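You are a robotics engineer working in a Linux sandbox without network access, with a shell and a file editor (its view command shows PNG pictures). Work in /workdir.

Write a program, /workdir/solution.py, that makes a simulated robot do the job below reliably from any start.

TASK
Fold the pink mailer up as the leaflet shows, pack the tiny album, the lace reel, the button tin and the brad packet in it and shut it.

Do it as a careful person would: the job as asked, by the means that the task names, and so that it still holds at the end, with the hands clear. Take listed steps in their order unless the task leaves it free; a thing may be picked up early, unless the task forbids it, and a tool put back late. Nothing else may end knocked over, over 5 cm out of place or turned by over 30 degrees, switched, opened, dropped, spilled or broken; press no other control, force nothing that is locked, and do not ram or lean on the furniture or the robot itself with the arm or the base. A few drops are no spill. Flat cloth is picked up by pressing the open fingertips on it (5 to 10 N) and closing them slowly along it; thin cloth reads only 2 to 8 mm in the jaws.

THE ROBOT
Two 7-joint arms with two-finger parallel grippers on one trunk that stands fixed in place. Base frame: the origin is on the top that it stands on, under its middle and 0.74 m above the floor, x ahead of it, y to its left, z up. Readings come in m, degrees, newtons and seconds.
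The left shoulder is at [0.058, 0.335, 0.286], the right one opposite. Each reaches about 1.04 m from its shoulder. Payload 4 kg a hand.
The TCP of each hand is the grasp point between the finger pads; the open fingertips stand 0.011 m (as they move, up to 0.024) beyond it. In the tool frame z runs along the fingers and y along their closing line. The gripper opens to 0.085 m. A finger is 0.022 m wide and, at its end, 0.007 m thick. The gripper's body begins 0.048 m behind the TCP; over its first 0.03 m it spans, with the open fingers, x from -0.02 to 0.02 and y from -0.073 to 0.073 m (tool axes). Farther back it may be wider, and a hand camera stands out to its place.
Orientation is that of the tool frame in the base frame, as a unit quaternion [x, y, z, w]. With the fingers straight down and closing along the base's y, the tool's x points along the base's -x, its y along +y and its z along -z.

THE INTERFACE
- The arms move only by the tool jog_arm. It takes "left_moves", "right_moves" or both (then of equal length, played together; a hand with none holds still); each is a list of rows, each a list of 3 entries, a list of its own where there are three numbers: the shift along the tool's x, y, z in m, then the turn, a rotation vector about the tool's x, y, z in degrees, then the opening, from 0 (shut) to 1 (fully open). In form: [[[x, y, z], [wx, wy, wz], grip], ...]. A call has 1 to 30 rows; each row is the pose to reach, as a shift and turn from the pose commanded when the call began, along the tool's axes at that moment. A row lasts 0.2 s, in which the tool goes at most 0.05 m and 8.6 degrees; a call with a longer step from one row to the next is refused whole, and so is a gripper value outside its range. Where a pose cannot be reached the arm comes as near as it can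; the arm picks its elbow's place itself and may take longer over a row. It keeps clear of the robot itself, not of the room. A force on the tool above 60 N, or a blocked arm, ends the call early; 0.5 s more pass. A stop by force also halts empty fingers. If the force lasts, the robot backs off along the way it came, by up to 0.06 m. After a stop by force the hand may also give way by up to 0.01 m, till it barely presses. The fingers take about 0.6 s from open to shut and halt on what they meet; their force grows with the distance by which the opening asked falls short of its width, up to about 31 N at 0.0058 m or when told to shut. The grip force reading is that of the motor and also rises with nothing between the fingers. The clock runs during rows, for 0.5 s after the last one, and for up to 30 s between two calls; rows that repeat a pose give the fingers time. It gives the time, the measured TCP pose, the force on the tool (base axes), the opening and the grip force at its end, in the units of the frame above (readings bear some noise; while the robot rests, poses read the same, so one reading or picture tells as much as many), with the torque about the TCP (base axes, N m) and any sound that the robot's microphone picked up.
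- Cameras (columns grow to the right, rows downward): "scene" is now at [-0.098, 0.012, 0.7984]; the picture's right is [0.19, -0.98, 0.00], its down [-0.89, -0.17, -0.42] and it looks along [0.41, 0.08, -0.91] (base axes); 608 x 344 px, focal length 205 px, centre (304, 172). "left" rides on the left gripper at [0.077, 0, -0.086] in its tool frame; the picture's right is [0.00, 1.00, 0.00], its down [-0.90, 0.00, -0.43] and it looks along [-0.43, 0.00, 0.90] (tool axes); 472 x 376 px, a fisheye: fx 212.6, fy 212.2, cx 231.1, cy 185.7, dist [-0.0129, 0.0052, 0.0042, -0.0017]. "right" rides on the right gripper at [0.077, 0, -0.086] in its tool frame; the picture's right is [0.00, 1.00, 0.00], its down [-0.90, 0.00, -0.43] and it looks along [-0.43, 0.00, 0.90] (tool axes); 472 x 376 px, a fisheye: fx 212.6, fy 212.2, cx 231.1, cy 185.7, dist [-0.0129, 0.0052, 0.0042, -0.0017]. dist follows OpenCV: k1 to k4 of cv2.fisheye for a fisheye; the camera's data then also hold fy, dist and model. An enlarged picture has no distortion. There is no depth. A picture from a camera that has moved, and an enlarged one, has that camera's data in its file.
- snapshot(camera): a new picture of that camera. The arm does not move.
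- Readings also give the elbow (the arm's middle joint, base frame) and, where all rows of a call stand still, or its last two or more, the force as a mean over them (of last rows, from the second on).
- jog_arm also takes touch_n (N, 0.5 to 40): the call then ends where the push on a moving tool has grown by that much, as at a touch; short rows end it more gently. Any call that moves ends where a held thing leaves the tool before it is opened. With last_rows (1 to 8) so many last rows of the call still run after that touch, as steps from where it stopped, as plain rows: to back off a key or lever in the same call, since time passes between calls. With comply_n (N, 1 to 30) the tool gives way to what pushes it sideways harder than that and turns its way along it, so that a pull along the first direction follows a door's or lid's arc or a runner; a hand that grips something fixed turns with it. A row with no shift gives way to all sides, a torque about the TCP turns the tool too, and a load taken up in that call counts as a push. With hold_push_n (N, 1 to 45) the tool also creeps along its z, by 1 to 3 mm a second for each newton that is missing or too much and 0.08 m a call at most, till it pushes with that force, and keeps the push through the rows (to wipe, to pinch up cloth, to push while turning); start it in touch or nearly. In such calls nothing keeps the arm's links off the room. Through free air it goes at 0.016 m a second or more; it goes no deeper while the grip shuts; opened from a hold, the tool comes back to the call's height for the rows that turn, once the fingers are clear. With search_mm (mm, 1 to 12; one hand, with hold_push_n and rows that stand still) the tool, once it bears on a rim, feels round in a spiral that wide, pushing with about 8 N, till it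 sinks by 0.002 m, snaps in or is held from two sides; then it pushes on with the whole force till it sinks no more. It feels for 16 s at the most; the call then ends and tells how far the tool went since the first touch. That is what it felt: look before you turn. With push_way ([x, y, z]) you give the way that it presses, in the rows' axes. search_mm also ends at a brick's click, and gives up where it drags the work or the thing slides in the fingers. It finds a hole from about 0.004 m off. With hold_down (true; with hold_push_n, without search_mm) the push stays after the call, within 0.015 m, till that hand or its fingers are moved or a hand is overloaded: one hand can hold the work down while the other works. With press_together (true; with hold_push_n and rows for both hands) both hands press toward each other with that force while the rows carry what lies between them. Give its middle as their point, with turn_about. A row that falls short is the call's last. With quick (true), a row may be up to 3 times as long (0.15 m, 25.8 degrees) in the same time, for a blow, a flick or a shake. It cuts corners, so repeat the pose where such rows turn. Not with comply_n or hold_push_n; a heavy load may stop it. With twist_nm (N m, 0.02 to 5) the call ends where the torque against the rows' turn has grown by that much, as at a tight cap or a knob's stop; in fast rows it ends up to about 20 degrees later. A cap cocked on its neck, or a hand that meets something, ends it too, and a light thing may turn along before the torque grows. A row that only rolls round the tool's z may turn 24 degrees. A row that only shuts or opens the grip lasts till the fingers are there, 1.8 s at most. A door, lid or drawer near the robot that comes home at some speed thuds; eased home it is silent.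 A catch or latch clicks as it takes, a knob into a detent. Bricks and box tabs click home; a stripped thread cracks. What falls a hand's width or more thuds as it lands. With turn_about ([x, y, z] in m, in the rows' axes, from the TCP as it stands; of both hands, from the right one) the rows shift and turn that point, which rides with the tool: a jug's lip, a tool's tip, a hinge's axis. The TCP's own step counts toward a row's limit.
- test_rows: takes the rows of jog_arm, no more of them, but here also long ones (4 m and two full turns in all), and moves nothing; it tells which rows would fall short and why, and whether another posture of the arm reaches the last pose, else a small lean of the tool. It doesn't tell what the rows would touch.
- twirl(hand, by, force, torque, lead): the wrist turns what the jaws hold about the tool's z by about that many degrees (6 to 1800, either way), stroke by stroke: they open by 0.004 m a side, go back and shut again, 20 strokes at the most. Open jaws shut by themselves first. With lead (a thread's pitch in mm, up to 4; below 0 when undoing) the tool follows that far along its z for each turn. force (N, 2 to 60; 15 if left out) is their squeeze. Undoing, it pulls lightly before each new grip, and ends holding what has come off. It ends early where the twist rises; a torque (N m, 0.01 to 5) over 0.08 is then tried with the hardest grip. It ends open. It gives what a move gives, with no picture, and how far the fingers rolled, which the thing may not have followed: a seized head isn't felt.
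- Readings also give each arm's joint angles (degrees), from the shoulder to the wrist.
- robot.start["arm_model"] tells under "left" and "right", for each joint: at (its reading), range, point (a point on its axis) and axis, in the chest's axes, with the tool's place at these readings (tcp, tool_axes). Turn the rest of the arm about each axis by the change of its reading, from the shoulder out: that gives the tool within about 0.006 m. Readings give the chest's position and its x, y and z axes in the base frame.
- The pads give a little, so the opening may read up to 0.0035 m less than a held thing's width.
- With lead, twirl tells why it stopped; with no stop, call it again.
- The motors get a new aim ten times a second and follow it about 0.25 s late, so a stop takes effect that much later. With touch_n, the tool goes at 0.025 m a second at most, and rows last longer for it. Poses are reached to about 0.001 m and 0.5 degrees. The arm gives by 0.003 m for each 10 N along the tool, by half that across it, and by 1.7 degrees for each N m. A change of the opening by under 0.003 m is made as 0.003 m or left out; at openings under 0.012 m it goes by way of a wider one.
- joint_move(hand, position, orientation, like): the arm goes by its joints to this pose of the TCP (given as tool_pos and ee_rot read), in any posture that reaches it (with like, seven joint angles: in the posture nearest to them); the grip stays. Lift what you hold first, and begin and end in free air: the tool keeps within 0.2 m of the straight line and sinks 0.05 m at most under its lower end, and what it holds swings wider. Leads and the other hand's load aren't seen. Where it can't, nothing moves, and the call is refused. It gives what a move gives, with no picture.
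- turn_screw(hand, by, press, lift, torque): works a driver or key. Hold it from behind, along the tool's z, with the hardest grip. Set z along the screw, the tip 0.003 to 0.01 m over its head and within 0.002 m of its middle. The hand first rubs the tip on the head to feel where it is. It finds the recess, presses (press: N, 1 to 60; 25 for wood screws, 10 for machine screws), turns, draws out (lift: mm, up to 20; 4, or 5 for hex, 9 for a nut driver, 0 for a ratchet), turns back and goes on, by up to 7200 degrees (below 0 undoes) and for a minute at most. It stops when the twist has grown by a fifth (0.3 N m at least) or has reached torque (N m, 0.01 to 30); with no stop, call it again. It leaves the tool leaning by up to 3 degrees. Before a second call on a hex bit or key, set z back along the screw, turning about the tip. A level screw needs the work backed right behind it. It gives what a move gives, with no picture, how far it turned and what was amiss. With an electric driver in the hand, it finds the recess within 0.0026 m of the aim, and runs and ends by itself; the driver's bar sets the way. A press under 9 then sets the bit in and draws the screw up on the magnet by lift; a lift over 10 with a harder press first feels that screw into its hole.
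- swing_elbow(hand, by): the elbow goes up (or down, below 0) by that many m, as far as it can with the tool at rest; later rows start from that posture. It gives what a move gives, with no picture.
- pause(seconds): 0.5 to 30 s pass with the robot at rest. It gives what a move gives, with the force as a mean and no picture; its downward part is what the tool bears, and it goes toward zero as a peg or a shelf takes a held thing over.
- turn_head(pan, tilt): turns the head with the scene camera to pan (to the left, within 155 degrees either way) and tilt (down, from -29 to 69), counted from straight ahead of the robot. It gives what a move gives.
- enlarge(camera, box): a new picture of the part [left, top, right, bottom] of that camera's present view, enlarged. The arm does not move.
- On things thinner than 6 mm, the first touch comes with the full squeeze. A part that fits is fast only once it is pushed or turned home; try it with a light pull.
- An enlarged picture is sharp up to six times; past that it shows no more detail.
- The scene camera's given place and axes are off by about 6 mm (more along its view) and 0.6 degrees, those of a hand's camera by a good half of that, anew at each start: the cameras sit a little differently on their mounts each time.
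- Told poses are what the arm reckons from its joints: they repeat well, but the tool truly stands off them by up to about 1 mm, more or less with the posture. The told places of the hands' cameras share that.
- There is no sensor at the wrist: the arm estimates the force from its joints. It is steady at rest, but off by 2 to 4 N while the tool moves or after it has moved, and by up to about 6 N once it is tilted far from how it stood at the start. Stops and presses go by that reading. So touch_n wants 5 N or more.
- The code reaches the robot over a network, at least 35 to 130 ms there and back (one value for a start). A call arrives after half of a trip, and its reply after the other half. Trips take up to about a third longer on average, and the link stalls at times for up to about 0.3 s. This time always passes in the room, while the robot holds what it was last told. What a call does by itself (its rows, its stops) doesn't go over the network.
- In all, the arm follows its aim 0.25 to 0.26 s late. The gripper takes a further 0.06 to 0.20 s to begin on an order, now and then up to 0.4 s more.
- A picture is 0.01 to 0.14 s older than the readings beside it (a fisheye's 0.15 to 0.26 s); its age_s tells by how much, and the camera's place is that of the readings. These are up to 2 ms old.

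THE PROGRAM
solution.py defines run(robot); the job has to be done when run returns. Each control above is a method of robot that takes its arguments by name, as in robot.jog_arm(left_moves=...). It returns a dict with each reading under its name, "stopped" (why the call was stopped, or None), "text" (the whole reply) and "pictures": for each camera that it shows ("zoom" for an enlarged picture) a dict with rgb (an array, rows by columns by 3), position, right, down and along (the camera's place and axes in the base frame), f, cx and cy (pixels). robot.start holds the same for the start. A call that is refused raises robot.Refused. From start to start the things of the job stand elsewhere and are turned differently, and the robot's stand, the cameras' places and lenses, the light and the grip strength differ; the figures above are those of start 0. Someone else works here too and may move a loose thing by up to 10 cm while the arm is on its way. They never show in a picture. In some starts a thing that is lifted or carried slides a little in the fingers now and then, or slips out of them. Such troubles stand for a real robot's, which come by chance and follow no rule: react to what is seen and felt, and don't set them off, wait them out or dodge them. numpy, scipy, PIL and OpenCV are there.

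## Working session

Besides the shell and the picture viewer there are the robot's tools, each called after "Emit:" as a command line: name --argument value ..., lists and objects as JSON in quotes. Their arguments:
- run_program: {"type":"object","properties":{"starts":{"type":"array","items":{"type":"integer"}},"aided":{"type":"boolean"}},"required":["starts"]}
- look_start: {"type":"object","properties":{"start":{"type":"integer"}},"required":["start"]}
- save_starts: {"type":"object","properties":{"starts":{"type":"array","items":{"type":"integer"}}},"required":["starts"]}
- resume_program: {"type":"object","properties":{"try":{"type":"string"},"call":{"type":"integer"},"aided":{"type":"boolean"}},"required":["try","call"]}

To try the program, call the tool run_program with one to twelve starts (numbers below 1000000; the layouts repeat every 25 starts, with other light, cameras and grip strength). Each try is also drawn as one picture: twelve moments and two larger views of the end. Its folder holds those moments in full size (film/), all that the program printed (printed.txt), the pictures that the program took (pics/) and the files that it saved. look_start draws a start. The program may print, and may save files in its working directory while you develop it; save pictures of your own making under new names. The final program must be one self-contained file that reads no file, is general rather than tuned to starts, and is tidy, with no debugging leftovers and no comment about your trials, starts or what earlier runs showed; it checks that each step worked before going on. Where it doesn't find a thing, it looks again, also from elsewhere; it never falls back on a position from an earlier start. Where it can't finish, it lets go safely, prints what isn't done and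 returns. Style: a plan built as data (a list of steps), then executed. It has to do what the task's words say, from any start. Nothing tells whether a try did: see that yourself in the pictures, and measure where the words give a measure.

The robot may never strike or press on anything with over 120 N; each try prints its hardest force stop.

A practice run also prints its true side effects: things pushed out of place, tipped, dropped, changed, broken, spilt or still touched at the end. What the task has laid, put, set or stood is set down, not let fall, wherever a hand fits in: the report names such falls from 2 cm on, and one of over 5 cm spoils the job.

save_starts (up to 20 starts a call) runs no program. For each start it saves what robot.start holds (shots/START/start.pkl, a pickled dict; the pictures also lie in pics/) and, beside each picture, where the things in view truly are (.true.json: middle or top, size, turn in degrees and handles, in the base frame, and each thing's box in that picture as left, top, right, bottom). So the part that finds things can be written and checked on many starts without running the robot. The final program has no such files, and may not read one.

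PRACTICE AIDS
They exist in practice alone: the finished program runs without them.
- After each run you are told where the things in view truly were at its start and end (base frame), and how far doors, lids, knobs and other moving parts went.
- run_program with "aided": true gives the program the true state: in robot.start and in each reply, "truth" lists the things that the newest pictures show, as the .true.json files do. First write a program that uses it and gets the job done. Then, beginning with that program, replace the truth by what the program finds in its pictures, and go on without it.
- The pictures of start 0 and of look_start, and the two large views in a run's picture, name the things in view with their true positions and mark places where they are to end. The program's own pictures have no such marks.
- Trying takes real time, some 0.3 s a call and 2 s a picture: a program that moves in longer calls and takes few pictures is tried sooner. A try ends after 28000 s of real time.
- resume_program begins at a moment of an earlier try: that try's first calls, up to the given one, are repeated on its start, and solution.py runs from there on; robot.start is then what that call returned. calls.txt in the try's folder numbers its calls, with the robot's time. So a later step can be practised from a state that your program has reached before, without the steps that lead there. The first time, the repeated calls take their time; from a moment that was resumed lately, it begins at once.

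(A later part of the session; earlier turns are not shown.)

```bash
cd /workdir; cat src/i_job.py
```

```text
# ---------------------------------------------------------------- the job

MAX_TRIES = 4


class Hitch(Exception):
    """A step was broken off and may be tried again."""


class Job:
    def __init__(self, robot):
        self.hands = Hands(robot)
        self.eyes = Eyes(self.hands)
        self.angles, self.goods, self.played, self.passed = dict(FLAT), {}, {}, set()
        self.place = self.table = self.planner = self.costs = self.holding = self.carrying = None
        self.first, self.plan = -1, make_plan(-1)

    # ---- the course of the job

    def survey(self):
        """Finds the mailer, sets the cameras right by it, maps the table and plans where to work."""
        for posture, pan in ((PARKED, -8), (TUCKED, -30), (TUCKED, 20)):
            self.stand_back(posture)
            self.hands.call("turn_head", pan=pan, tilt=62)
            self.place = self.eyes.find_blank()
            if self.place is not None:
                break
        else:
            raise GiveUp("the flat mailer is not to be seen lying clear")
        self.table = Table(self.eyes.overview, self.place, self.hands.bumps)
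        self.place = self.eyes.calibrate(self.place, self.view_from)
        self.table = Table(self.eyes.snap("scene"), self.place, self.hands.bumps)
        self.planner = Planner(self.table, self.eyes.overview.eye, self.goods)
        for name in PLAINEST_FIRST:
            self.locate(name)
        middle = np.mean([spot.place for spot in self.goods.values()], 0) - self.place
        self.first = 1 if np.cross(self.table.out, UP) @ middle > 0 else -1
        self.plan = make_plan(self.first)
        self.costs = self.planner.look_ahead(self.plan, self.options)

    def done(self, step):
        if step.good:
            return step.good in self.goods and self.goods[step.good].packed
        if step.needed and step.name not in self.played:
            return False
        if all(self.angles[panel] >= least - step.slack * (step.name in self.passed) for panel, least in step.least.items()):
            self.passed.add(step.name)
            return True
        return False

    def work(self):
        """Does the first step that isn't done, until there is none."""
        tries = dict.fromkeys((step.name for step in self.plan), 0)
        while True:
            step = next((s for s in self.plan if not self.done(s) and (s.needed or tries[s.name] < 1)), None)
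            if step is None:
                return
            tries[step.name] += 1
            if tries[step.name] > MAX_TRIES:
                raise GiveUp(f"could not {step.name}")
            try:
                choice = self.settle(step)
                if step.good:
                    self.pack(step)
                else:
                    self.fold(step, choice)
            except Hitch as hitch:
                print(f"{step.name}: {hitch}")
                self.let_go()

    def stand_back(self, posture=PARKED):
        """Lets go and parks both arms; one that reaches across goes first."""
        self.let_go()
        for hand in sorted(HANDS, key=lambda hand: self.hands.aim[hand].p[1] * SHOULDER[hand][1]):
            self.park(hand, posture)

    # ---- getting about

    def scenery(self):
        """A function that tells how far points are from all that is known to be there."""
        if self.table is None:
            return lambda points: np.inf
        goods = [spot.place * vec(1, 1, 0) + 25 * UP for spot in self.goods.values()]
        tree = cKDTree([*carry(self.place, cloud(self.angles)), *goods])
        return lambda points: np.minimum(tree.query(points)[0], self.table.headroom(points) - 8)

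    def make_way(self, hand, postures):
        """Parks or tucks the other arm if it is near these postures, unless it holds the mailer."""
        def apart(joints):
            return gaps(arm_balls(hand, np.array(postures)), ARM_RADII, arm_balls(other, joints), ARM_RADII).min()

        other = OTHER[hand]
        if not (self.holding and self.holding.hand == other) and apart(self.hands.joints(other)) < 40:
            parked, tucked = (apart(berth(other, posture, self.table)) for posture in (PARKED, TUCKED))
            self.park(other, PARKED if parked > min(50, tucked) else TUCKED)

    def fly(self, hand, pose, joints, later=(), bulk=0.0):
        """Brings a hand to a pose in free air; the other one makes way for the flight and for the later postures."""
        self.make_way(hand, [*np.linspace(self.hands.joints(hand), joints, 8)[1:], *later])
        if not self.hands.fly(hand, pose, joints, self.scenery(), bulk):
            raise Hitch(f"the {hand} hand did not get there")
        if not bulk and abs(pose.gap - self.hands.aim[hand].gap) > 1:
            self.hands.grip(hand, pose.gap)

    def park(self, hand, posture=PARKED):
        joints = np.r_[berth(hand, posture, self.table)[:6], np.clip(self.hands.joints(hand)[6], -150, 150)]
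        if abs(self.hands.joints(hand) - joints).max() > 8:
            places, _, R = chain(hand, joints)
            self.hands.fly(hand, Pose(places[7], R, 0), joints, self.scenery())

    def view_from(self, hand, pose):
        """Brings a hand's camera to a pose and tells whether it could; parks the hand if there is none."""
        if pose is None:
            return self.park(hand)
        postures = postures_for(hand, pose)
        rooms = np.minimum(self_room(hand, postures), self.table.arm_room(arm_balls(hand, postures)) - 25).clip(max=40)
        best = (rooms - posture_unease(postures)).argmax()
        return rooms[best] > 10 and self.hands.fly(hand, pose, postures[best], self.scenery())

    def play(self, hand, moves):
        """Plays a stroke at the mailer's place. If it is stopped, the hand goes back the way it came."""
        trail = []
        for move in moves:
            path = [pose.at(self.place) for pose in move.poses]
            trail += path
            why = self.hands.bear_down(hand, path, move.press) if move.press else self.hands.go(hand, path, move.step)
            if why:
                reached = min(range(len(trail) - len(path), len(trail)), key=lambda i: norm(trail[i].p - self.hands.aim[hand].p))
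                self.hands.go(hand, trail[:max(reached, 1)][::-1], 25)
                raise Hitch(why)
            if move.dwell:
                self.hands.call("pause", seconds=move.dwell)

    # ---- looking

    def look(self, step=None):
        """Finds the mailer anew and measures what a step has folded; returns how far it has moved."""
        before, watched = self.place, list(step.leaves) if step else []
        for hand in HANDS:
            if step and not (self.holding and self.holding.hand == hand) and self.eyes.hides(hand, self.place, self.angles, watched):
                self.park(hand)
        seen = self.eyes.track(self.place, self.angles, step)
        if seen is None:
            self.stand_back(TUCKED)
            seen = self.eyes.track(self.place, self.angles, step)
        if seen is None:
            raise GiveUp("the mailer is not to be seen as it should be")
        self.place, self.angles = seen
        return Planner.distance(before, self.place)

    def locate(self, name):
        """Finds a good anew; if it isn't seen, the arms get out of the way for another look."""
        for posture in (None, TUCKED, SWUNG_IN):
            if posture is not None:
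                self.stand_back(posture)
            spot = self.eyes.find_good(name, self.goods, self.table, (self.place, self.angles))
            if spot:
                self.goods[name] = spot
            if spot or name in self.goods and self.goods[name].packed and posture is not None:
                return
        raise GiveUp(f"the {name} is not to be seen")

    # ---- holding and dragging

    def let_go(self):
        if self.carrying:
            self.set_down(*self.carrying)
        if self.holding:
            hand, self.holding = self.holding.hand, None
            self.hands.resync(hand)
            path = [self.hands.aim[hand].shifted(UP * z) for z in (12, 50, 105)]
            self.make_way(hand, follow(hand, self.hands.joints(hand)[None], path)[0])
            self.hands.go(hand, path)

    def hold(self, choice):
        """Has the other hand hold the mailer down."""
        hand = OTHER[choice.hand]
        self.let_go()
        self.fly(hand, choice.holder.at(self.place).shifted(UP * HOLDER_HEIGHTS[0]), choice.holder_track[0], choice.holder_track)
        if self.look() > 25:
            raise Hitch("the mailer has been moved")
        low = choice.holder.at(self.place)
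        self.holding = Hold(hand, choice.holder, choice.holder_track[-1])
        if self.hands.go(hand, [low.shifted(UP * z) for z in HOLDER_HEIGHTS]) is None:
            self.hands.bear_down(hand, [low] * 4, 25 if low.gap else 33, stay=True)
        if self.hands.load(hand) < 15 or self.look() > 12 or not self.holding:
            self.let_go()
            raise Hitch("the hold on the mailer did not take")

    def options(self, step, angles):
        return [(way, hand) for way in step.ways for hand in HANDS
                if way.suits(angles) and (not step.good or self.pickups(step.good, way, hand))]

    def settle(self, step):
        """Drags the mailer until it lies where the step can be done; returns how to do it."""
        options, (total, rest) = self.options(step, self.angles), self.costs[step.name]
        for drags in range(5):
            choice, here = self.planner.choose(self.place, options, self.holding), np.inf
            if choice:
                estimate = self.planner.step_cost(self.place[None], step, options, self.angles)[0]
                here = choice.cost + min(estimate + rest[self.planner.nearest(self.place)], total.min() + 6)
            if self.angles["front wall"] < 70 or here < total.min() + DRAG_COST + 0.4 or drags > (2 if choice else 3):
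                break
            route = self.planner.route(self.place, self.angles, total, options, here - 0.3)
            if not route:
                break
            self.drag(*route)
        if choice is None:
            raise GiveUp(f"no place was found from which to {step.name}")
        return choice

    def drag(self, pinch, places, choice):
        """Pinches the front wall and slides the mailer through these places."""
        hand = choice.hand
        grip, wide, over = (pinch_front_wall(*pinch, gap).shifted(UP * z) for gap, z in ((0, 1), (42, 0), (42, 75)))
        self.let_go()
        if abs(self.hands.joints(OTHER[hand]) - berth(OTHER[hand], TUCKED, self.table))[:6].max() > 8:
            self.park(OTHER[hand])
        self.fly(hand, over.at(self.place), choice.joints, choice.track)
        if self.look() > 25:
            raise Hitch("the mailer has been moved")
        self.play(hand, [Move([over, wide] + [grip] * 5)])
        why = "the front wall is not in the fingers"
        if 1 < self.hands.width(hand) < 8:
            why = self.hands.go(hand, [grip.at(place) for place in places], 22)
        end = self.hands.aim[hand]
        self.hands.go(hand, [end.opened(36)] * 4 + [end.opened(36).shifted(UP * 75)])
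        yaw = heading(end.R[:, 1]) - heading(grip.R[:, 1])
        self.place = (end.p - carry(UP * yaw, grip.p)) * vec(1, 1, 0) + UP * yaw
        self.look()
        if why:
            raise Hitch(why)

    # ---- the steps

    def fold(self, step, choice):
        tried = self.played.get(step.name, [])
        if tried:
            others = [(way, hand) for way, hand in self.options(step, self.angles) if (id(way), hand) not in tried and not way.last_resort]
            other = self.planner.choose(self.place, others)
            choice = other if other and other.room > 8 else choice
        if choice.holder:
            self.hold(choice)
        choice = self.planner.rehearse(self.place, choice.way, choice.hand, beside=self.hands.joints(OTHER[choice.hand]))
        self.fly(choice.hand, choice.way.poses[0].at(self.place), choice.joints)
        if self.holding and self.hands.load(self.holding.hand) < 15:
            raise Hitch("the hold on the mailer is lost")
        self.played[step.name] = tried + [(id(choice.way), choice.hand)]
        try:
            self.play(choice.hand, choice.way.moves)
        finally:
            self.look(step)

    def pickups(self, name, way, hand):
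        """The grips on a good, where it lies, that suit this way of setting it in; the roomiest first."""
        good, spot = GOODS[name], self.goods[name]
        camera, lean = way.grip
        grip = set_in((0, 0), camera * Y, lean, min(good.width + 16, FULL_GAP)).shifted(UP * (spot.floor - CARD))
        places = spot.place + UP * np.arange(0, 360, 15 if good.round else 180)[:, None]
        room = self.planner.arms_at(hand, places, [grip, grip.shifted(UP * CARRY_HEIGHT)])[0].min(-1)
        fingers = carry(places, grid([-grip.gap / 2 - 5, grip.gap / 2 + 5], [-9, 9], [0]).reshape(-1, 3))
        for other in (g for g in self.goods if g != name):
            room = np.minimum(room, 4 * GOODS[other].distance(uncarry(self.goods[other].place, fingers)).min(-1))
        return [(room[i], places[i], grip) for i in np.argsort(-room) if room[i] > 0]

    def pack(self, step):
        name, good = step.good, GOODS[step.good]
        self.let_go()
        self.locate(name)
        setting, picking = self.choose_grips(step)
        hand, (gate, above, slot) = setting.hand, setting.way.poses
        self.pick_up(name, picking)
        try:
            self.fly(hand, gate.at(self.place), setting.joints, setting.track, bulk=20)
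            self.look()
            self.hands.go(hand, [gate.opened(0).at(self.place)], 25)
            if self.carrying and self.hands.width(hand) > good.width - 8:
                self.set_down(hand, above.at(self.place), slot.at(self.place))
                self.hands.go(hand, [gate.at(self.place)])
                self.goods[name] = Spot(carry(self.place, vec(*good.slot, 0)) + UP * self.place[2], CARD, True)
        finally:
            if self.hands.width(hand) < good.width - 8:
                self.carrying = None
            self.let_go()
        self.park(hand)
        self.look()
        self.locate(name)

    def pick_up(self, name, picking):
        """Goes over a good, makes sure that it is still there, and lifts it."""
        good, hand, (over, down) = GOODS[name], picking.hand, picking.way.poses
        self.fly(hand, over.at(picking.place), picking.joints, picking.track)
        before, spot = self.goods[name], None
        for camera in (hand, "scene"):
            spot = spot or self.eyes.check_good(name, before, self.table, (self.place, self.angles), camera)
        moved = spot and np.r_[(spot.place - before.place)[:2], wrap(2 * (spot.place - before.place)[2]) / 2 * (not good.round)]
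        if spot is None or Planner.distance(moved, 0 * X) > 15:
            self.park(hand)
            raise Hitch(f"the {name} has been moved")
        over, down = (pose.at(picking.place + moved) for pose in (over, down))
        self.hands.go(hand, [over, down.shifted(UP * 30)])
        self.hands.go(hand, [down], 12, touch_n=12)
        self.hands.grip(hand, 0)
        self.carrying = (hand, over, down)
        if abs(self.hands.width(hand) - good.width + 1.5) < 5:
            self.hands.go(hand, [over.opened(0)], 25)
        if abs(self.hands.width(hand) - good.width + 1.5) > 5:
            self.carrying = None
            self.hands.grip(hand, down.gap)
            self.hands.go(hand, [over])
            self.park(hand)
            raise Hitch(f"the {name} is not in the fingers")

    def set_down(self, hand, over, down):
        """Lowers what a hand carries till it touches, opens to the gap of these poses and rises again."""
        self.carrying = None
        self.hands.go(hand, [over.opened(0), down.opened(0).shifted(UP * 34)], 25)
        self.hands.go(hand, [down.opened(0).shifted(UP * -3)], 8, touch_n=8)
        self.hands.grip(hand, down.gap)
        self.hands.go(hand, [over], 30)

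    def choose_grips(self, step):
        """How to set a good in and how to pick it up for that."""
        best, mailer = (-np.inf,), cKDTree(carry(self.place, cloud(self.angles)))
        for way, hand in self.options(step, self.angles):
            setting = self.planner.rehearse(self.place, way, hand)
            for room, place, grip in self.pickups(step.good, way, hand)[:24:2 if GOODS[step.good].round else 1]:
                picking = self.planner.rehearse(place, Way([Move([grip.shifted(UP * CARRY_HEIGHT), grip])]), hand)
                clear = (mailer.query(arm_balls(hand, picking.track))[0] - ARM_RADII).min()
                score = min(setting.room, picking.room, room, 2 * clear, 30) - abs(setting.joints - picking.joints).max() / 15
                best = max(best, (score, setting, picking), key=lambda found: found[0])
        if len(best) == 1:
            raise Hitch(f"the {step.good} is out of reach from here")
        return best[1:]


def run(robot):
    job = Job(robot)
    try:
        job.survey()
        job.work()
    except (GiveUp, Hitch) as trouble:
        print(f"Stopped: {trouble}.")
    job.stand_back()
    left = [step.name for step in job.plan if step.needed and not job.done(step)]
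    print("Not done: " + "; ".join(left) if left else "The mailer is folded, packed and shut.")
```

```bash
cd /workdir; cat src/h_zeyes.py
```

```text
# ---------------------------------------------------------------- looking

def loose_panels(angles):
    """The panels that can still turn: a side that has latched is fixed, with its ears and the walls that they hang on."""
    fixed = [side for side in SIDES.values() if angles[side + " outer wall"] > 84 and angles[side + " wall top"] > 65]
    fixed += ["front", "back"] * bool(fixed) + ["floor"]
    return [name for name in PANELS if "wing" in name or name.split()[0] not in fixed]


def guesses_for(angles, step):
    """The angles as a step should leave them, as it may leave them, and as they were."""
    return [{**angles, **outcome} for outcome in ([step.leaves, *step.mishaps, {}] if step else [{}])]


class Eyes:
    """Takes the pictures and keeps the cameras' mount errors and colour gains."""

    def __init__(self, hands):
        self.hands, self.overview, self.gains = hands, None, {}
        self.mounts = {camera: np.zeros(6) for camera in ("scene",) + HANDS}

    def picture(self, data, camera):
        balls = np.concatenate([self.hands.balls(), TRUNK_BALLS[:7], *BASE_BALLS.values()])
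        if camera not in self.gains:
            self.gains[camera] = Picture(data, self.mounts[camera], balls).gains()
        return Picture(data, self.mounts[camera], balls, self.gains[camera])

    def snap(self, camera):
        picture = self.picture(self.hands.call("snapshot", camera=camera)["pictures"][camera], camera)
        if camera == "scene":
            self.overview = picture
        return picture

    def zoom(self, points, margin):
        """An enlarged picture, from the head, of these points and so much round them."""
        view = self.overview
        size, pixels = vec(*view.pink.shape[::-1]), view.pixels(points, self.mounts["scene"])
        low, high = pixels.min(0), pixels.max(0)
        half = size * min(np.max(((high - low) / 2 + margin * view.scale(points.mean(0))) / size), 0.5)
        middle = np.clip((low + high) / 2, half, size - half)
        box = [int(v) for v in np.r_[middle - half, middle + half]]
        return self.picture(self.hands.call("enlarge", camera="scene", box=box)["pictures"]["zoom"], "scene")

    def home_in(self, place, angles):
        """The mailer's rough place, within a hand's width of this one."""
        return search_mailer(self.zoom(carry(place, outline_cloud(angles)), 110), angles, place)

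    def sightings(self, angles):
        """Rough places at which the mailer may lie: in the whole view, then in parts that are exposed for the table alone."""
        yield self.home_in(search_mailer(self.snap("scene"), angles), angles)
        for y in (-150, 150, -450):
            yield self.home_in(search_mailer(self.zoom(vec(220, y, 0)[None], 290), angles), angles)

    def find_blank(self):
        """The flat mailer's rough place, or None."""
        for place in self.sightings(FLAT):
            picture = self.zoom(carry(place, outline_cloud(FLAT)), 40)
            place = refine(picture, place, FLAT, {}, (22, 14, 8))[0]
            outline = Outline(picture, place, FLAT, 8)
            if outline.share() > 0.75 and outline.found.sum() > 100:
                return place
        return None

    def calibrate(self, place, view_from):
        """Looks at the flat mailer from the head and with the hands' cameras, turned both ways; returns its place."""
        def poses_for(hand):
            line = (carry(place, vec(0, 20, 0)) - SHOULDER[hand]) * vec(1, 1, 0)
            ahead, across = unit(line), np.cross(UP, unit(line))
            spot = SHOULDER[hand] * vec(1, 1, 0) + ahead * np.clip(norm(line), 380, 500) + UP * 270
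            return [tool(spot + across * side, across * way, FULL_GAP, ahead * -8) for side, way in ((100, 1), (-100, 1), (0, -1))]

        def look(cameras):
            rough = looks[-1][0] if looks else place
            pictures = {c: self.zoom(carry(rough, outline_cloud(FLAT)), 40) if c == "scene" else self.snap(c) for c in cameras}
            looks.append((search_mailer(pictures["scene"], FLAT, rough), pictures))

        looks = []
        for hand in HANDS:
            for pose in poses_for(hand):
                if view_from(hand, pose):
                    look(("scene", hand))
            view_from(hand, None)
        look(("scene",))
        self.mounts, place = fit_mounts(looks, list(self.mounts))
        return place

    def hides(self, hand, place, angles, panels):
        """Whether an arm hides much of these panels, or of the floor, from the head."""
        balls, eye = self.hands.balls([hand]), self.overview.eye
        for name in panels + ["floor"]:
            rays = unit(carry(place, cloud(angles, [name])) - eye)
            if np.mean((norm(np.cross(rays[:, None], balls[:, :3] - eye)) < balls[:, 3] + 10).any(1)) > 0.15:
                return True
        return False

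    def track(self, place, angles, step=None):
        """The mailer's place and angles, or None. It is looked for where it was, then near there, then anywhere."""
        def leads():
            yield place, loose_panels(angles)
            near = self.home_in(place, guesses[0])
            yield near, loose_panels(angles)
            yield near, list(PANELS)[1:]
            yield from ((far, loose_panels(angles)) for far in self.sightings(guesses[0]) if abs(wrap(far - place)[2]) < 75)

        guesses, watched = guesses_for(angles, step), list(step.least) if step else []
        for rough, loose in leads():
            picture = self.zoom(carry(rough, np.concatenate([outline_cloud(guess) for guess in guesses])), 30)
            seen = fit_mailer(picture, rough, guesses, loose, watched)
            outline = Outline(picture, *seen, 3)
            if outline.share() > 0.8 and outline.found.sum() > 40 and Planner.distance(rough, seen[0]) < 30:
                return seen
        return None

    def check_good(self, name, spot, table, mailer, camera="scene"):
        """Where a good lies, if that is near this spot; else None."""
        good, middle = GOODS[name], spot.place * vec(1, 1, 0)
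        picture = self.zoom(middle[None] + UP * good.height, 85) if camera == "scene" else self.snap(camera)
        if camera == "scene":
            round_it = picture.pixels(middle + toward(np.arange(0, 360, 10)) * (good.length / 2 + 16))
            packed = all(abs(uncarry(mailer[0], middle)[:2]) < (100, 62))
            spot = Spot(spot.place, CARD if packed else PLATTER * (np.mean(sample(picture.warm, round_it) > table.woody) > 0.3), packed)
        place = fit_good(picture, good, table, spot, mailer, camera == "scene")
        return None if place is None else Spot(place, spot.floor, spot.packed)

    def find_good(self, name, known, table, mailer):
        """Where a good lies, or None. It is looked for where it was, then all over the table."""
        spot = self.check_good(name, known[name], table, mailer) if name in known else None
        if spot is None:
            taken = [known[other].place for other in known if other != name]
            for place in spot_good(self.snap("scene"), GOODS[name], table, taken):
                spot = spot or self.check_good(name, Spot(place, PLATTER), table, mailer)
        return spot
```

```bash
cd /workdir; cat src/g_planner.py src/e_goods.py
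```

```text
# ---------------------------------------------------------------- where to do each step

DRAG_COST = 1.0
HOLDER_HEIGHTS = (90, 45, 12, 0)
PINCHES = [(hand, s, lean) for hand in HANDS for s in SIDES for lean in (0, 22, -22)]


def key_poses(poses, count=7):
    """A few poses whose wrists lie as far apart as can be."""
    wrists, keys = np.array([p.p - p.R[:, 2] * HAND for p in poses]), [0]
    while len(keys) < min(count, len(poses)):
        keys.append(norm(wrists[:, None] - wrists[keys]).min(1).argmax())
    return [poses[i] for i in keys]


def berth(hand, posture, table):
    """A resting posture, turned in as far as tall things ask; straight ahead as long as these aren't known."""
    turned = np.array([np.r_[q[0] + a, q[1:]] for q in (posture, PARKED) for a in range(0, 50, 5)])
    if table is None:
        return turned[np.argmax(turned[:, 0] >= 0)]
    rolled = turned[:, None] + np.outer(np.arange(0, 360, 45), np.eye(7)[6])
    return turned[table.arm_room(arm_balls(hand, rolled)).min(1).clip(max=35).argmax()]


def penalty(room):
    return np.where(room < 0, np.inf, np.clip(1 - room / 40, 0, 1) ** 2)


@dataclass
class Choice:
    """A way to do a step, with the hand and postures in which it was rehearsed."""
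    room: float
    place: np.ndarray
    way: Way
    hand: str
    track: np.ndarray
    holder: Pose = None
    holder_track: np.ndarray = None

    @property
    def joints(self):
        return self.track[0]

    @property
    def cost(self):
        """What comes on top of the quick estimates if the rehearsal was a close thing."""
        return 3.5 * np.clip(1 - self.room / 20, 0, 1)


@dataclass
class Hold:
    """A hand that bears down on the mailer: its pose in the mailer's frame, and its posture."""
    hand: str
    pose: Pose
    joints: np.ndarray


class Planner:
    """Finds places on the table at which the arms can do the steps, and ways to drag the mailer there."""

    def __init__(self, table, eye, goods):
        self.table, self.eye, self.goods = table, eye, goods
        steps = grid(span(70, 430, 20), span(-600, 600, 20), np.arange(0, 360, 10))
        places = table.out * (table.offset - steps[..., :1]) + np.cross(UP, table.out) * steps[..., 1:2]
        places[..., 2] = wrap(heading(table.out) - 90 + steps[..., 2])
        usable = (places[..., 0] > 100) & (norm(places[..., :2]) < 720)
        index = np.where(usable, np.cumsum(usable).reshape(usable.shape) - 1, -1)
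        pairs = [(index[:-1], index[1:]), (index[:, :-1], index[:, 1:]), (index, np.roll(index, 1, 2))]
        links = np.concatenate([np.c_[a.ravel(), b.ravel()] for a, b in pairs])
        self.places, self.links = places[usable], links[(links >= 0).all(1)]

    @staticmethod
    def distance(a, b):
        return norm(np.concatenate([(a - b)[..., :2], 3 * wrap(a - b)[..., 2:]], -1))

    def nearest(self, place):
        return self.distance(self.places, place).argmin()

    def arms_at(self, hand, places, poses):
        """rough_arm, among the tall things, for poses of the mailer's frame at each of its places."""
        tcp, fingers = np.array([p.p for p in poses]), np.array([p.R[:, 2] for p in poses])
        room, balls = rough_arm(hand, carry(places, tcp), carry(places * UP, fingers))
        return np.minimum(room, self.table.headroom(balls).min(-1) - 70), balls

    def holder_rooms(self, places, way, hand):
        """A quick estimate, for each place and holder, of the room that the other arm has."""
        balls = self.arms_at(hand, places, key_poses(way.poses))[1]
        room, other = self.arms_at(OTHER[hand], places, way.holders)
        return np.minimum(room, norm(balls.reshape(len(places), 1, 4 * balls.shape[1], 1, 3) - other[:, :, None]).min((-1, -2)) - 96)

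    def tracks_through(self, hand, poses):
        """An arm's joint angles through these poses from many postures; with each track's least room and its unease."""
        starts, rows = postures_for(hand, poses[0]), rows_through(poses[0], poses)
        tracks = np.concatenate([starts[:, None], follow(hand, starts, rows[1:])], 1)
        strayed = norm(chain(hand, tracks)[0][:, :, 7] - np.array([row.p for row in rows])).max(1) > 3
        tracks = tracks[:, np.unique(np.linspace(0, len(rows) - 1, 24).astype(int))]
        room = np.minimum(self_room(hand, tracks), self.table.arm_room(arm_balls(hand, tracks)) - 12)
        return tracks, np.where(strayed, -99, room.min(1)), posture_unease(tracks).mean(1)

    def hidden(self, places, angles):
        """How much of the mailer the arms' bases and upper arms hide from the head."""
        rays = (carry(places, outline_cloud(angles)[::4]) - self.eye) * vec(1, 1, 0)
        posts = [(shoulder - self.eye) * vec(1, 1, 0) for shoulder in SHOULDER.values()]
        return sum(((norm(np.cross(unit(rays), post)) < 62) & (rays @ post > post @ post)).mean(-1) for post in posts)

    def lying_room(self, places, angles):
        """How far the mailer is from other things, from the robot and from tipping over the edge."""
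        points = outline_cloud(angles)
        room = np.minimum(self.table.room(carry(places, points[points[:, 2] < 40])).min(-1),
                          self.table.inside(carry(places, cloud(angles).mean(0))))
        raised = points[points[:, 2] > 12][::3]
        for post in [0 * X, *SHOULDER.values()] if len(raised) else []:
            room = np.minimum(room, norm(carry(places, raised)[..., :2] - post[:2]).min(-1) - 55)
        return room

    def way_room(self, places, way, hand):
        """A quick estimate of the room that the arms have for a way, at each place."""
        room = np.full(len(places), 60.0)
        if way.on_table:
            room[self.table.inside(carry(places, flat_points(way.on_table))).min(-1) < 4] = -99
        if way.off_table:
            room[self.table.inside(carry(places, flat_points(way.off_table))).max(-1) > -4] = -99
        low = np.concatenate([p.p + HAND_BALLS[:, :3] @ p.R.T for p in way.poses + way.holders])
        low = low[low[:, 2] - np.resize(HAND_BALLS[:, 3], len(low)) < 28]
        live = np.flatnonzero(room > 0)
        if len(low):
            low = low[np.unique(np.round(low[:, :2] / 30), axis=0, return_index=True)[1]]
            room[live] = np.minimum(room[live], 2 * (self.table.room(carry(places[live], low)).min(-1) - 12))
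            live = np.flatnonzero(room > 0)
        room[live] = np.minimum(room[live], self.arms_at(hand, places[live], key_poses(way.poses))[0].min(-1))
        if way.holders:
            live = live[room[live] > -10]
            room[live] = np.minimum(room[live], self.holder_rooms(places[live], way, hand).max(-1))
        return room

    def step_cost(self, places, step, options, angles):
        """What it costs to do a step at each place, given its options (way, hand)."""
        cost = penalty(2 * (self.lying_room(places, angles) - 4)) + np.clip((320 - norm(places[:, :2])) / 50, 0, 3)
        if step.good:
            cost += 3 * penalty(norm((carry(places, outline_cloud(angles)) - self.goods[step.good].place)[..., :2]).min(-1) / 2.8)
        live = np.flatnonzero(np.isfinite(cost))
        cost[live] += penalty(np.max([self.way_room(places[live], *option) for option in options], 0))
        askew = 1 - cos(places[:, 2] + 90 - heading(places - self.eye))
        return cost + 0.1 * askew + 3 * np.maximum(askew - 0.6, 0) + 12 * np.maximum(self.hidden(places, angles) - 0.12, 0)

    def look_ahead(self, plan, options):
        """For each step and place: the cost of doing it there and all the rest, and of the rest alone."""
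        angles, costs = dict(FLAT), []
        for step in plan:
            costs.append(self.step_cost(self.places, step, options(step, angles), angles) if angles["front wall"] > 80 else 0)
            angles.update(step.leaves)
        table, rest = {}, np.zeros(len(self.places))
        for step, cost in zip(plan[::-1], costs[::-1]):
            table[step.name] = (cost + rest, rest)
            rest = np.minimum(cost + rest, DRAG_COST + np.min(cost + rest))
        return table

    def rehearse(self, place, way, hand, holders=(), before=(), beside=None):
        """Runs a stroke on the arm model from many postures, beside each pose of the other hand, and keeps the roomiest."""
        poses = list(before) + [pose.at(place) for pose in way.poses]
        tracks, room, unease = self.tracks_through(hand, poses)
        balls = arm_balls(hand, tracks)
        room = np.minimum(room, (self.table.clearance(balls[:, :, -8:]) - 70).min((1, 2)))
        best, other = None, OTHER[hand]
        beside = berth(other, TUCKED, self.table) if beside is None else beside
        for pose in holders or [None]:
            others, other_room, other_unease = (beside[None, None], np.inf, 0) if pose is None else self.tracks_through(
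                other, [pose.at(place).shifted(UP * z) for z in HOLDER_HEIGHTS])
            apart = gaps(balls[:, None], ARM_RADII, arm_balls(other, others[:, -1])[None, :, None], ARM_RADII).min(-1)
            rooms = np.minimum(np.minimum(room[:, None], apart), other_room)
            i, j = np.unravel_index((np.minimum(rooms, 45) - unease[:, None] - other_unease).argmax(), rooms.shape)
            if best is None or rooms[i, j] > best.room + 10 and best.room < 30:
                best = Choice(rooms[i, j], place, way, hand, tracks[i], pose, others[j])
        return best

    def choose(self, place, options, hold=None):
        """The best of the options (way, hand) at this place; keeping the hold that is on counts for one."""
        def keeps(way, hand):
            return bool(hold) and hold.hand != hand and any(pose is hold.pose for pose in way.holders)

        rooms = [self.way_room(place[None], *option)[0] for option in options]
        order = sorted(range(len(options)), key=lambda i: -rooms[i] - 30 * keeps(*options[i]))
        order = [options[i] for i in order if rooms[i] > -40]
        best = None
        for way, hand in [o for o in order if not o[0].last_resort][:8] + [o for o in order if o[0].last_resort]:
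            if way.last_resort and best and best.room > 5 and not best.way.last_resort:
                break
            choice = keeps(way, hand) and self.rehearse(place, way, hand, beside=hold.joints)
            if not choice or choice.room < 22:
                ranks = np.argsort(-np.minimum(self.holder_rooms(place[None], way, hand)[0], 60), kind="stable") if way.holders else []
                anew = self.rehearse(place, way, hand, [way.holders[i] for i in ranks[:4]])
                choice = choice if choice and choice.room > anew.room - 5 else anew
            if best is None or choice.room > best.room + 5:
                best = choice
            if best.room > 20:
                break
        return best if best and best.room > 0 else None

    def pinch_room(self, places, pinch):
        hand, s, lean = pinch
        pose = pinch_front_wall(s, lean, 0)
        room, balls = self.arms_at(hand, places, [pose, pose.shifted(UP * 80)])
        twist = wrap(places[:, 2] + heading(s * X) - heading(balls[:, 0, 1] - SHOULDER[hand]))
        return np.minimum(room.min(-1), 3 * (158 - abs(twist)))

    def route(self, place, angles, goal_cost, options, limit):
        """The first drag (pinch, places, rehearsal) of the cheapest way to where one of the options can be done.

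        Returns None if that, with the goal's own cost, isn't under the limit.
        """
        pinches = list(PINCHES)
        while pinches and (leg := self.first_leg(place, angles, goal_cost, options, limit, pinches)):
            (hand, s, lean), path = leg
            places = np.concatenate([path[:1]] + [self.between(a, b, 20)[1:] for a, b in zip(path, path[1:])])
            grip, over = pinch_front_wall(s, lean, 0), pinch_front_wall(s, lean, 0).shifted(UP * 75)
            choice = self.rehearse(place, Way([]), hand, before=[over.at(place), *map(grip.at, places), over.at(places[-1])])
            if choice.room > 3:
                return (s, lean), places[1:], choice
            pinches.remove(leg[0])
        return None

    def first_leg(self, place, angles, goal_cost, options, limit, pinches):
        def toll(places):
            return 1 + (np.maximum(28 - self.lying_room(places, angles), 0) / 5) ** 2

        n, (a, b), here = len(self.places), self.links.T, self.nearest(place)
        tolls = toll(self.places)
        edges = []
        for layer, pinch in enumerate(pinches, 1):
            room = self.pinch_room(self.places, pinch)
            room[here] = min(self.pinch_room(place[None], pinch)[0], room[here] + 20)
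            price = tolls + 4 * penalty(room) + (pinch[2] != 0) / 4
            cost = self.distance(self.places[a], self.places[b]) * (price[a] + price[b]) / 3000
            ok, stops = np.isfinite(cost), np.flatnonzero((room > 0) & ((tolls < 8) | (np.arange(n) == here)))
            edges += [np.c_[a[ok] + layer * n, b[ok] + layer * n, cost[ok]],
                      np.c_[stops, stops + layer * n, DRAG_COST / 2 + penalty(room[stops]) / 4]]
        edges = np.concatenate(edges)
        graph = sparse.csr_matrix((edges[:, 2], edges[:, :2].T.astype(int)), shape=(n * (len(pinches) + 1),) * 2)
        spent, came_from = dijkstra(graph, directed=False, indices=here, return_predecessors=True)
        total, nodes = spent[:n] + goal_cost, []
        total[self.distance(self.places, place) < 15] = np.inf
        for _ in range(20):
            goal = total.argmin()
            if total[goal] >= limit:
                break
            choice = self.choose(self.places[goal], options)
            if choice and total[goal] + choice.cost < limit:
                limit, nodes = total[goal] + choice.cost, [goal]
            total[self.distance(self.places, self.places[goal]) < 35] = np.inf
        if not nodes:
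            return None
        while nodes[0] != here:
            nodes.insert(0, came_from[nodes[0]])
        if len(nodes) == 1:
            return max(pinches, key=lambda pinch: self.pinch_room(place[None], pinch)[0]), [place, self.places[here]]
        leg = list(itertools.takewhile(lambda node: node >= n, nodes[1:]))
        pinch = pinches[leg[0] // n - 1]
        return pinch, self.straighten([place] + [self.places[node % n] for node in leg[len(leg) > 1:]],
                                      lambda places: toll(places) + 4 * penalty(self.pinch_room(places, pinch)))

    def between(self, a, b, step):
        return a + np.r_[(b - a)[:2], wrap(b - a)[2]] * span(0, 1, step / max(self.distance(a, b), step))[:, None]

    def straighten(self, path, price):
        def cost(a, b):
            return self.distance(a, b) * price(self.between(a, b, 8)).mean()

        spent = np.r_[0, np.cumsum([min(cost(a, b), 1e5) for a, b in zip(path, path[1:])])]
        kept = [0]
        while kept[-1] < len(path) - 1:
            i = kept[-1]
            kept.append(next(j for j in range(len(path) - 1, i, -1) if j == i + 1 or cost(path[i], path[j]) <= spent[j] - spent[i]))
        return [path[i] for i in kept]


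# ---------------------------------------------------------------- the goods

GRIP_HEIGHT, CARRY_HEIGHT, PLATTER = 9.0, 82.0, 4.0


@dataclass
class Good:
    """Its size across the grip, along it and up; its slot in the mailer; and the grips (camera side, lean) that fit there.

    `tint` tells from log colours, relative to the table's, how much a pixel is like its top, without the `spine` if it has one.
    """
    width: float
    length: float
    height: float
    round: bool
    slot: tuple
    grips: tuple
    tint: callable
    spine: float = 0.0

    def distance(self, points):
        """How far points of its own frame lie outside it, seen from above."""
        if self.round:
            return norm(points[..., :2]) - self.width / 2
        beyond = abs(points[..., :2]) - vec(self.width, self.length) / 2
        return norm(np.maximum(beyond, 0)) + np.minimum(beyond.max(-1), 0)

    def rim(self):
        """Points round its coloured part, with their outward directions."""
        if self.round:
            out = toward(np.arange(0, 360, 9))
            return out * self.width / 2, out
        points, out = rim_of(np.array(both_halves([(self.width, self.spine - self.length), (self.width, self.length - self.spine)])) / 2, 5)
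        return points[norm(out) > 0], out[norm(out) > 0]


@dataclass
class Spot:
    """Where a good lies: its place, the height of what it lies on, and whether that is the mailer's floor."""
    place: np.ndarray
    floor: float
    packed: bool = False


BACK_ROW, FRONT_ROW = ((-1, 14), (-1, 30)), ((-1, 6), (1, 10))
GOODS = {
    "tiny album": Good(70, 54, 20, False, (26, 29), BACK_ROW, lambda r, g, b: np.clip((r - g - 0.55) / 0.35, 0, 1), spine=7),
    "lace reel": Good(46, 46, 19, True, (-36, -26), FRONT_ROW, lambda r, g, b: np.minimum(r, b) / 0.15),
    "button tin": Good(44, 44, 19, True, (36, -26), FRONT_ROW, lambda r, g, b: np.clip((b - r) / 0.15, -1, 2)),
    "brad packet": Good(36, 52, 18, False, (-43, 29), BACK_ROW,
                        lambda r, g, b: np.clip((g - np.maximum(r, b) + 0.05) / 0.2, 0, 1) * np.exp(g + 1.7)),
}
PLAINEST_FIRST = ("tiny album", "brad packet", "button tin", "lace reel")


def likeness(picture, good, table):
    return good.tint(*cv2.split(np.log(picture.rgb / table.white).astype(np.float32)))


def spot_good(picture, good, table, taken):
    """A few places on the table, clear of those that are taken, where a patch of a good's size and colour stands out."""
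    cells = plane(span(-100, 860, 4), span(-800, 800, 4), PLATTER + good.height)
    pixels = picture.pixels(cells)
    like, clear = sample(likeness(picture, good, table), pixels), sample(picture.clear, pixels) > 0.5
    inside = ndimage.gaussian_filter(like, 3)
    ring = np.round(toward(np.arange(0, 360, 22.5))[:, :2] * (np.hypot(good.width, good.length * (not good.round)) / 2 + 7) / 4)
    steps = np.sort([np.clip(inside - np.roll(like, shift, (0, 1)), -1, 1) for shift in ring.astype(int)], 0)
    score = ndimage.gaussian_filter(steps[1:9].mean(0) + np.clip(inside, 0, 2) / 6, 1.5)
    score *= ndimage.binary_erosion(clear, iterations=3) & (table.inside(cells) > 0)
    if taken:
        score *= np.interp(norm(cells - np.mean(taken, 0) * vec(1, 1, 0)), [150, 600], [1, 0.4])
    found = list(taken)
    for _ in range(4):
        for place in found:
            score[norm((cells - place)[..., :2]) < 36] = -1
        found.append(cells.reshape(-1, 3)[score.argmax()] * vec(1, 1, 0))
    return found[len(taken):]


def fit_good(picture, good, table, spot, mailer, may_flip):
    """Fits a good's outline near a spot; returns its place, or None if it isn't there.

    `mailer` is (place, angles). A spine lies at the good's +y end; which end that is may be decided anew.
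    """
    like, (rim, out) = likeness(picture, good, table), good.rim()
    top = UP * (spot.floor + good.height)
    eye = uncarry(mailer[0], picture.eye)
    walls = [name for name, beyond in (("front wall", -eye[1]), ("left outer wall", -eye[0]), ("right outer wall", eye[0])) if beyond > 80]
    free = picture.clear * (1 - spot.packed * cv2.dilate(cover(picture, *mailer, walls), np.ones((15, 15))))

    def contrast(places, widths):
        points, normals = carry(places, rim + top), carry(places * UP, out)
        steps = [sample(like, picture.pixels(points - normals * d)) - sample(like, picture.pixels(points + normals * d)) for d in widths]
        shown = sample(free, picture.pixels(points)) > 0.5
        return np.sum(np.clip(steps, -1, 1).mean(0) * shown, -1) / np.maximum(shown.sum(-1), 0.4 * len(rim))

    place = spot.place
    for reach, step, swing, widths in ((24, 4, 90, (3, 7)), (4, 1.5, 8, (1.5, 4)), (1.5, 0.5, 2, (1, 2.5))):
        yaws = [0] if good.round else span(-swing, swing, 2.5 * step)
        places = place + grid(span(-reach, reach, step), span(-reach, reach, step), yaws).reshape(-1, 3)
        place = places[contrast(places, widths).argmax()]
    if contrast(place[None], (2.5, 4))[0] < 0.55:
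        return None
    if good.spine and may_flip:
        strips = picture.pixels(carry(place, plane(span(-25, 25, 2), vec(-1, 1) * good.length / 2) + top))
        red, blue = (np.log(np.median(sample(picture.rgb[..., k], strips), 0) / table.white[k] + 0.01) for k in (0, 2))
        unlike = abs(blue - red + 0.12) + 0.6 * abs(red + 1)
        place[2] = wrap(place[2] + 180 * (unlike[0] < unlike[1]))
    return place + toward(place[2] + 90) * good.spine / 2
```

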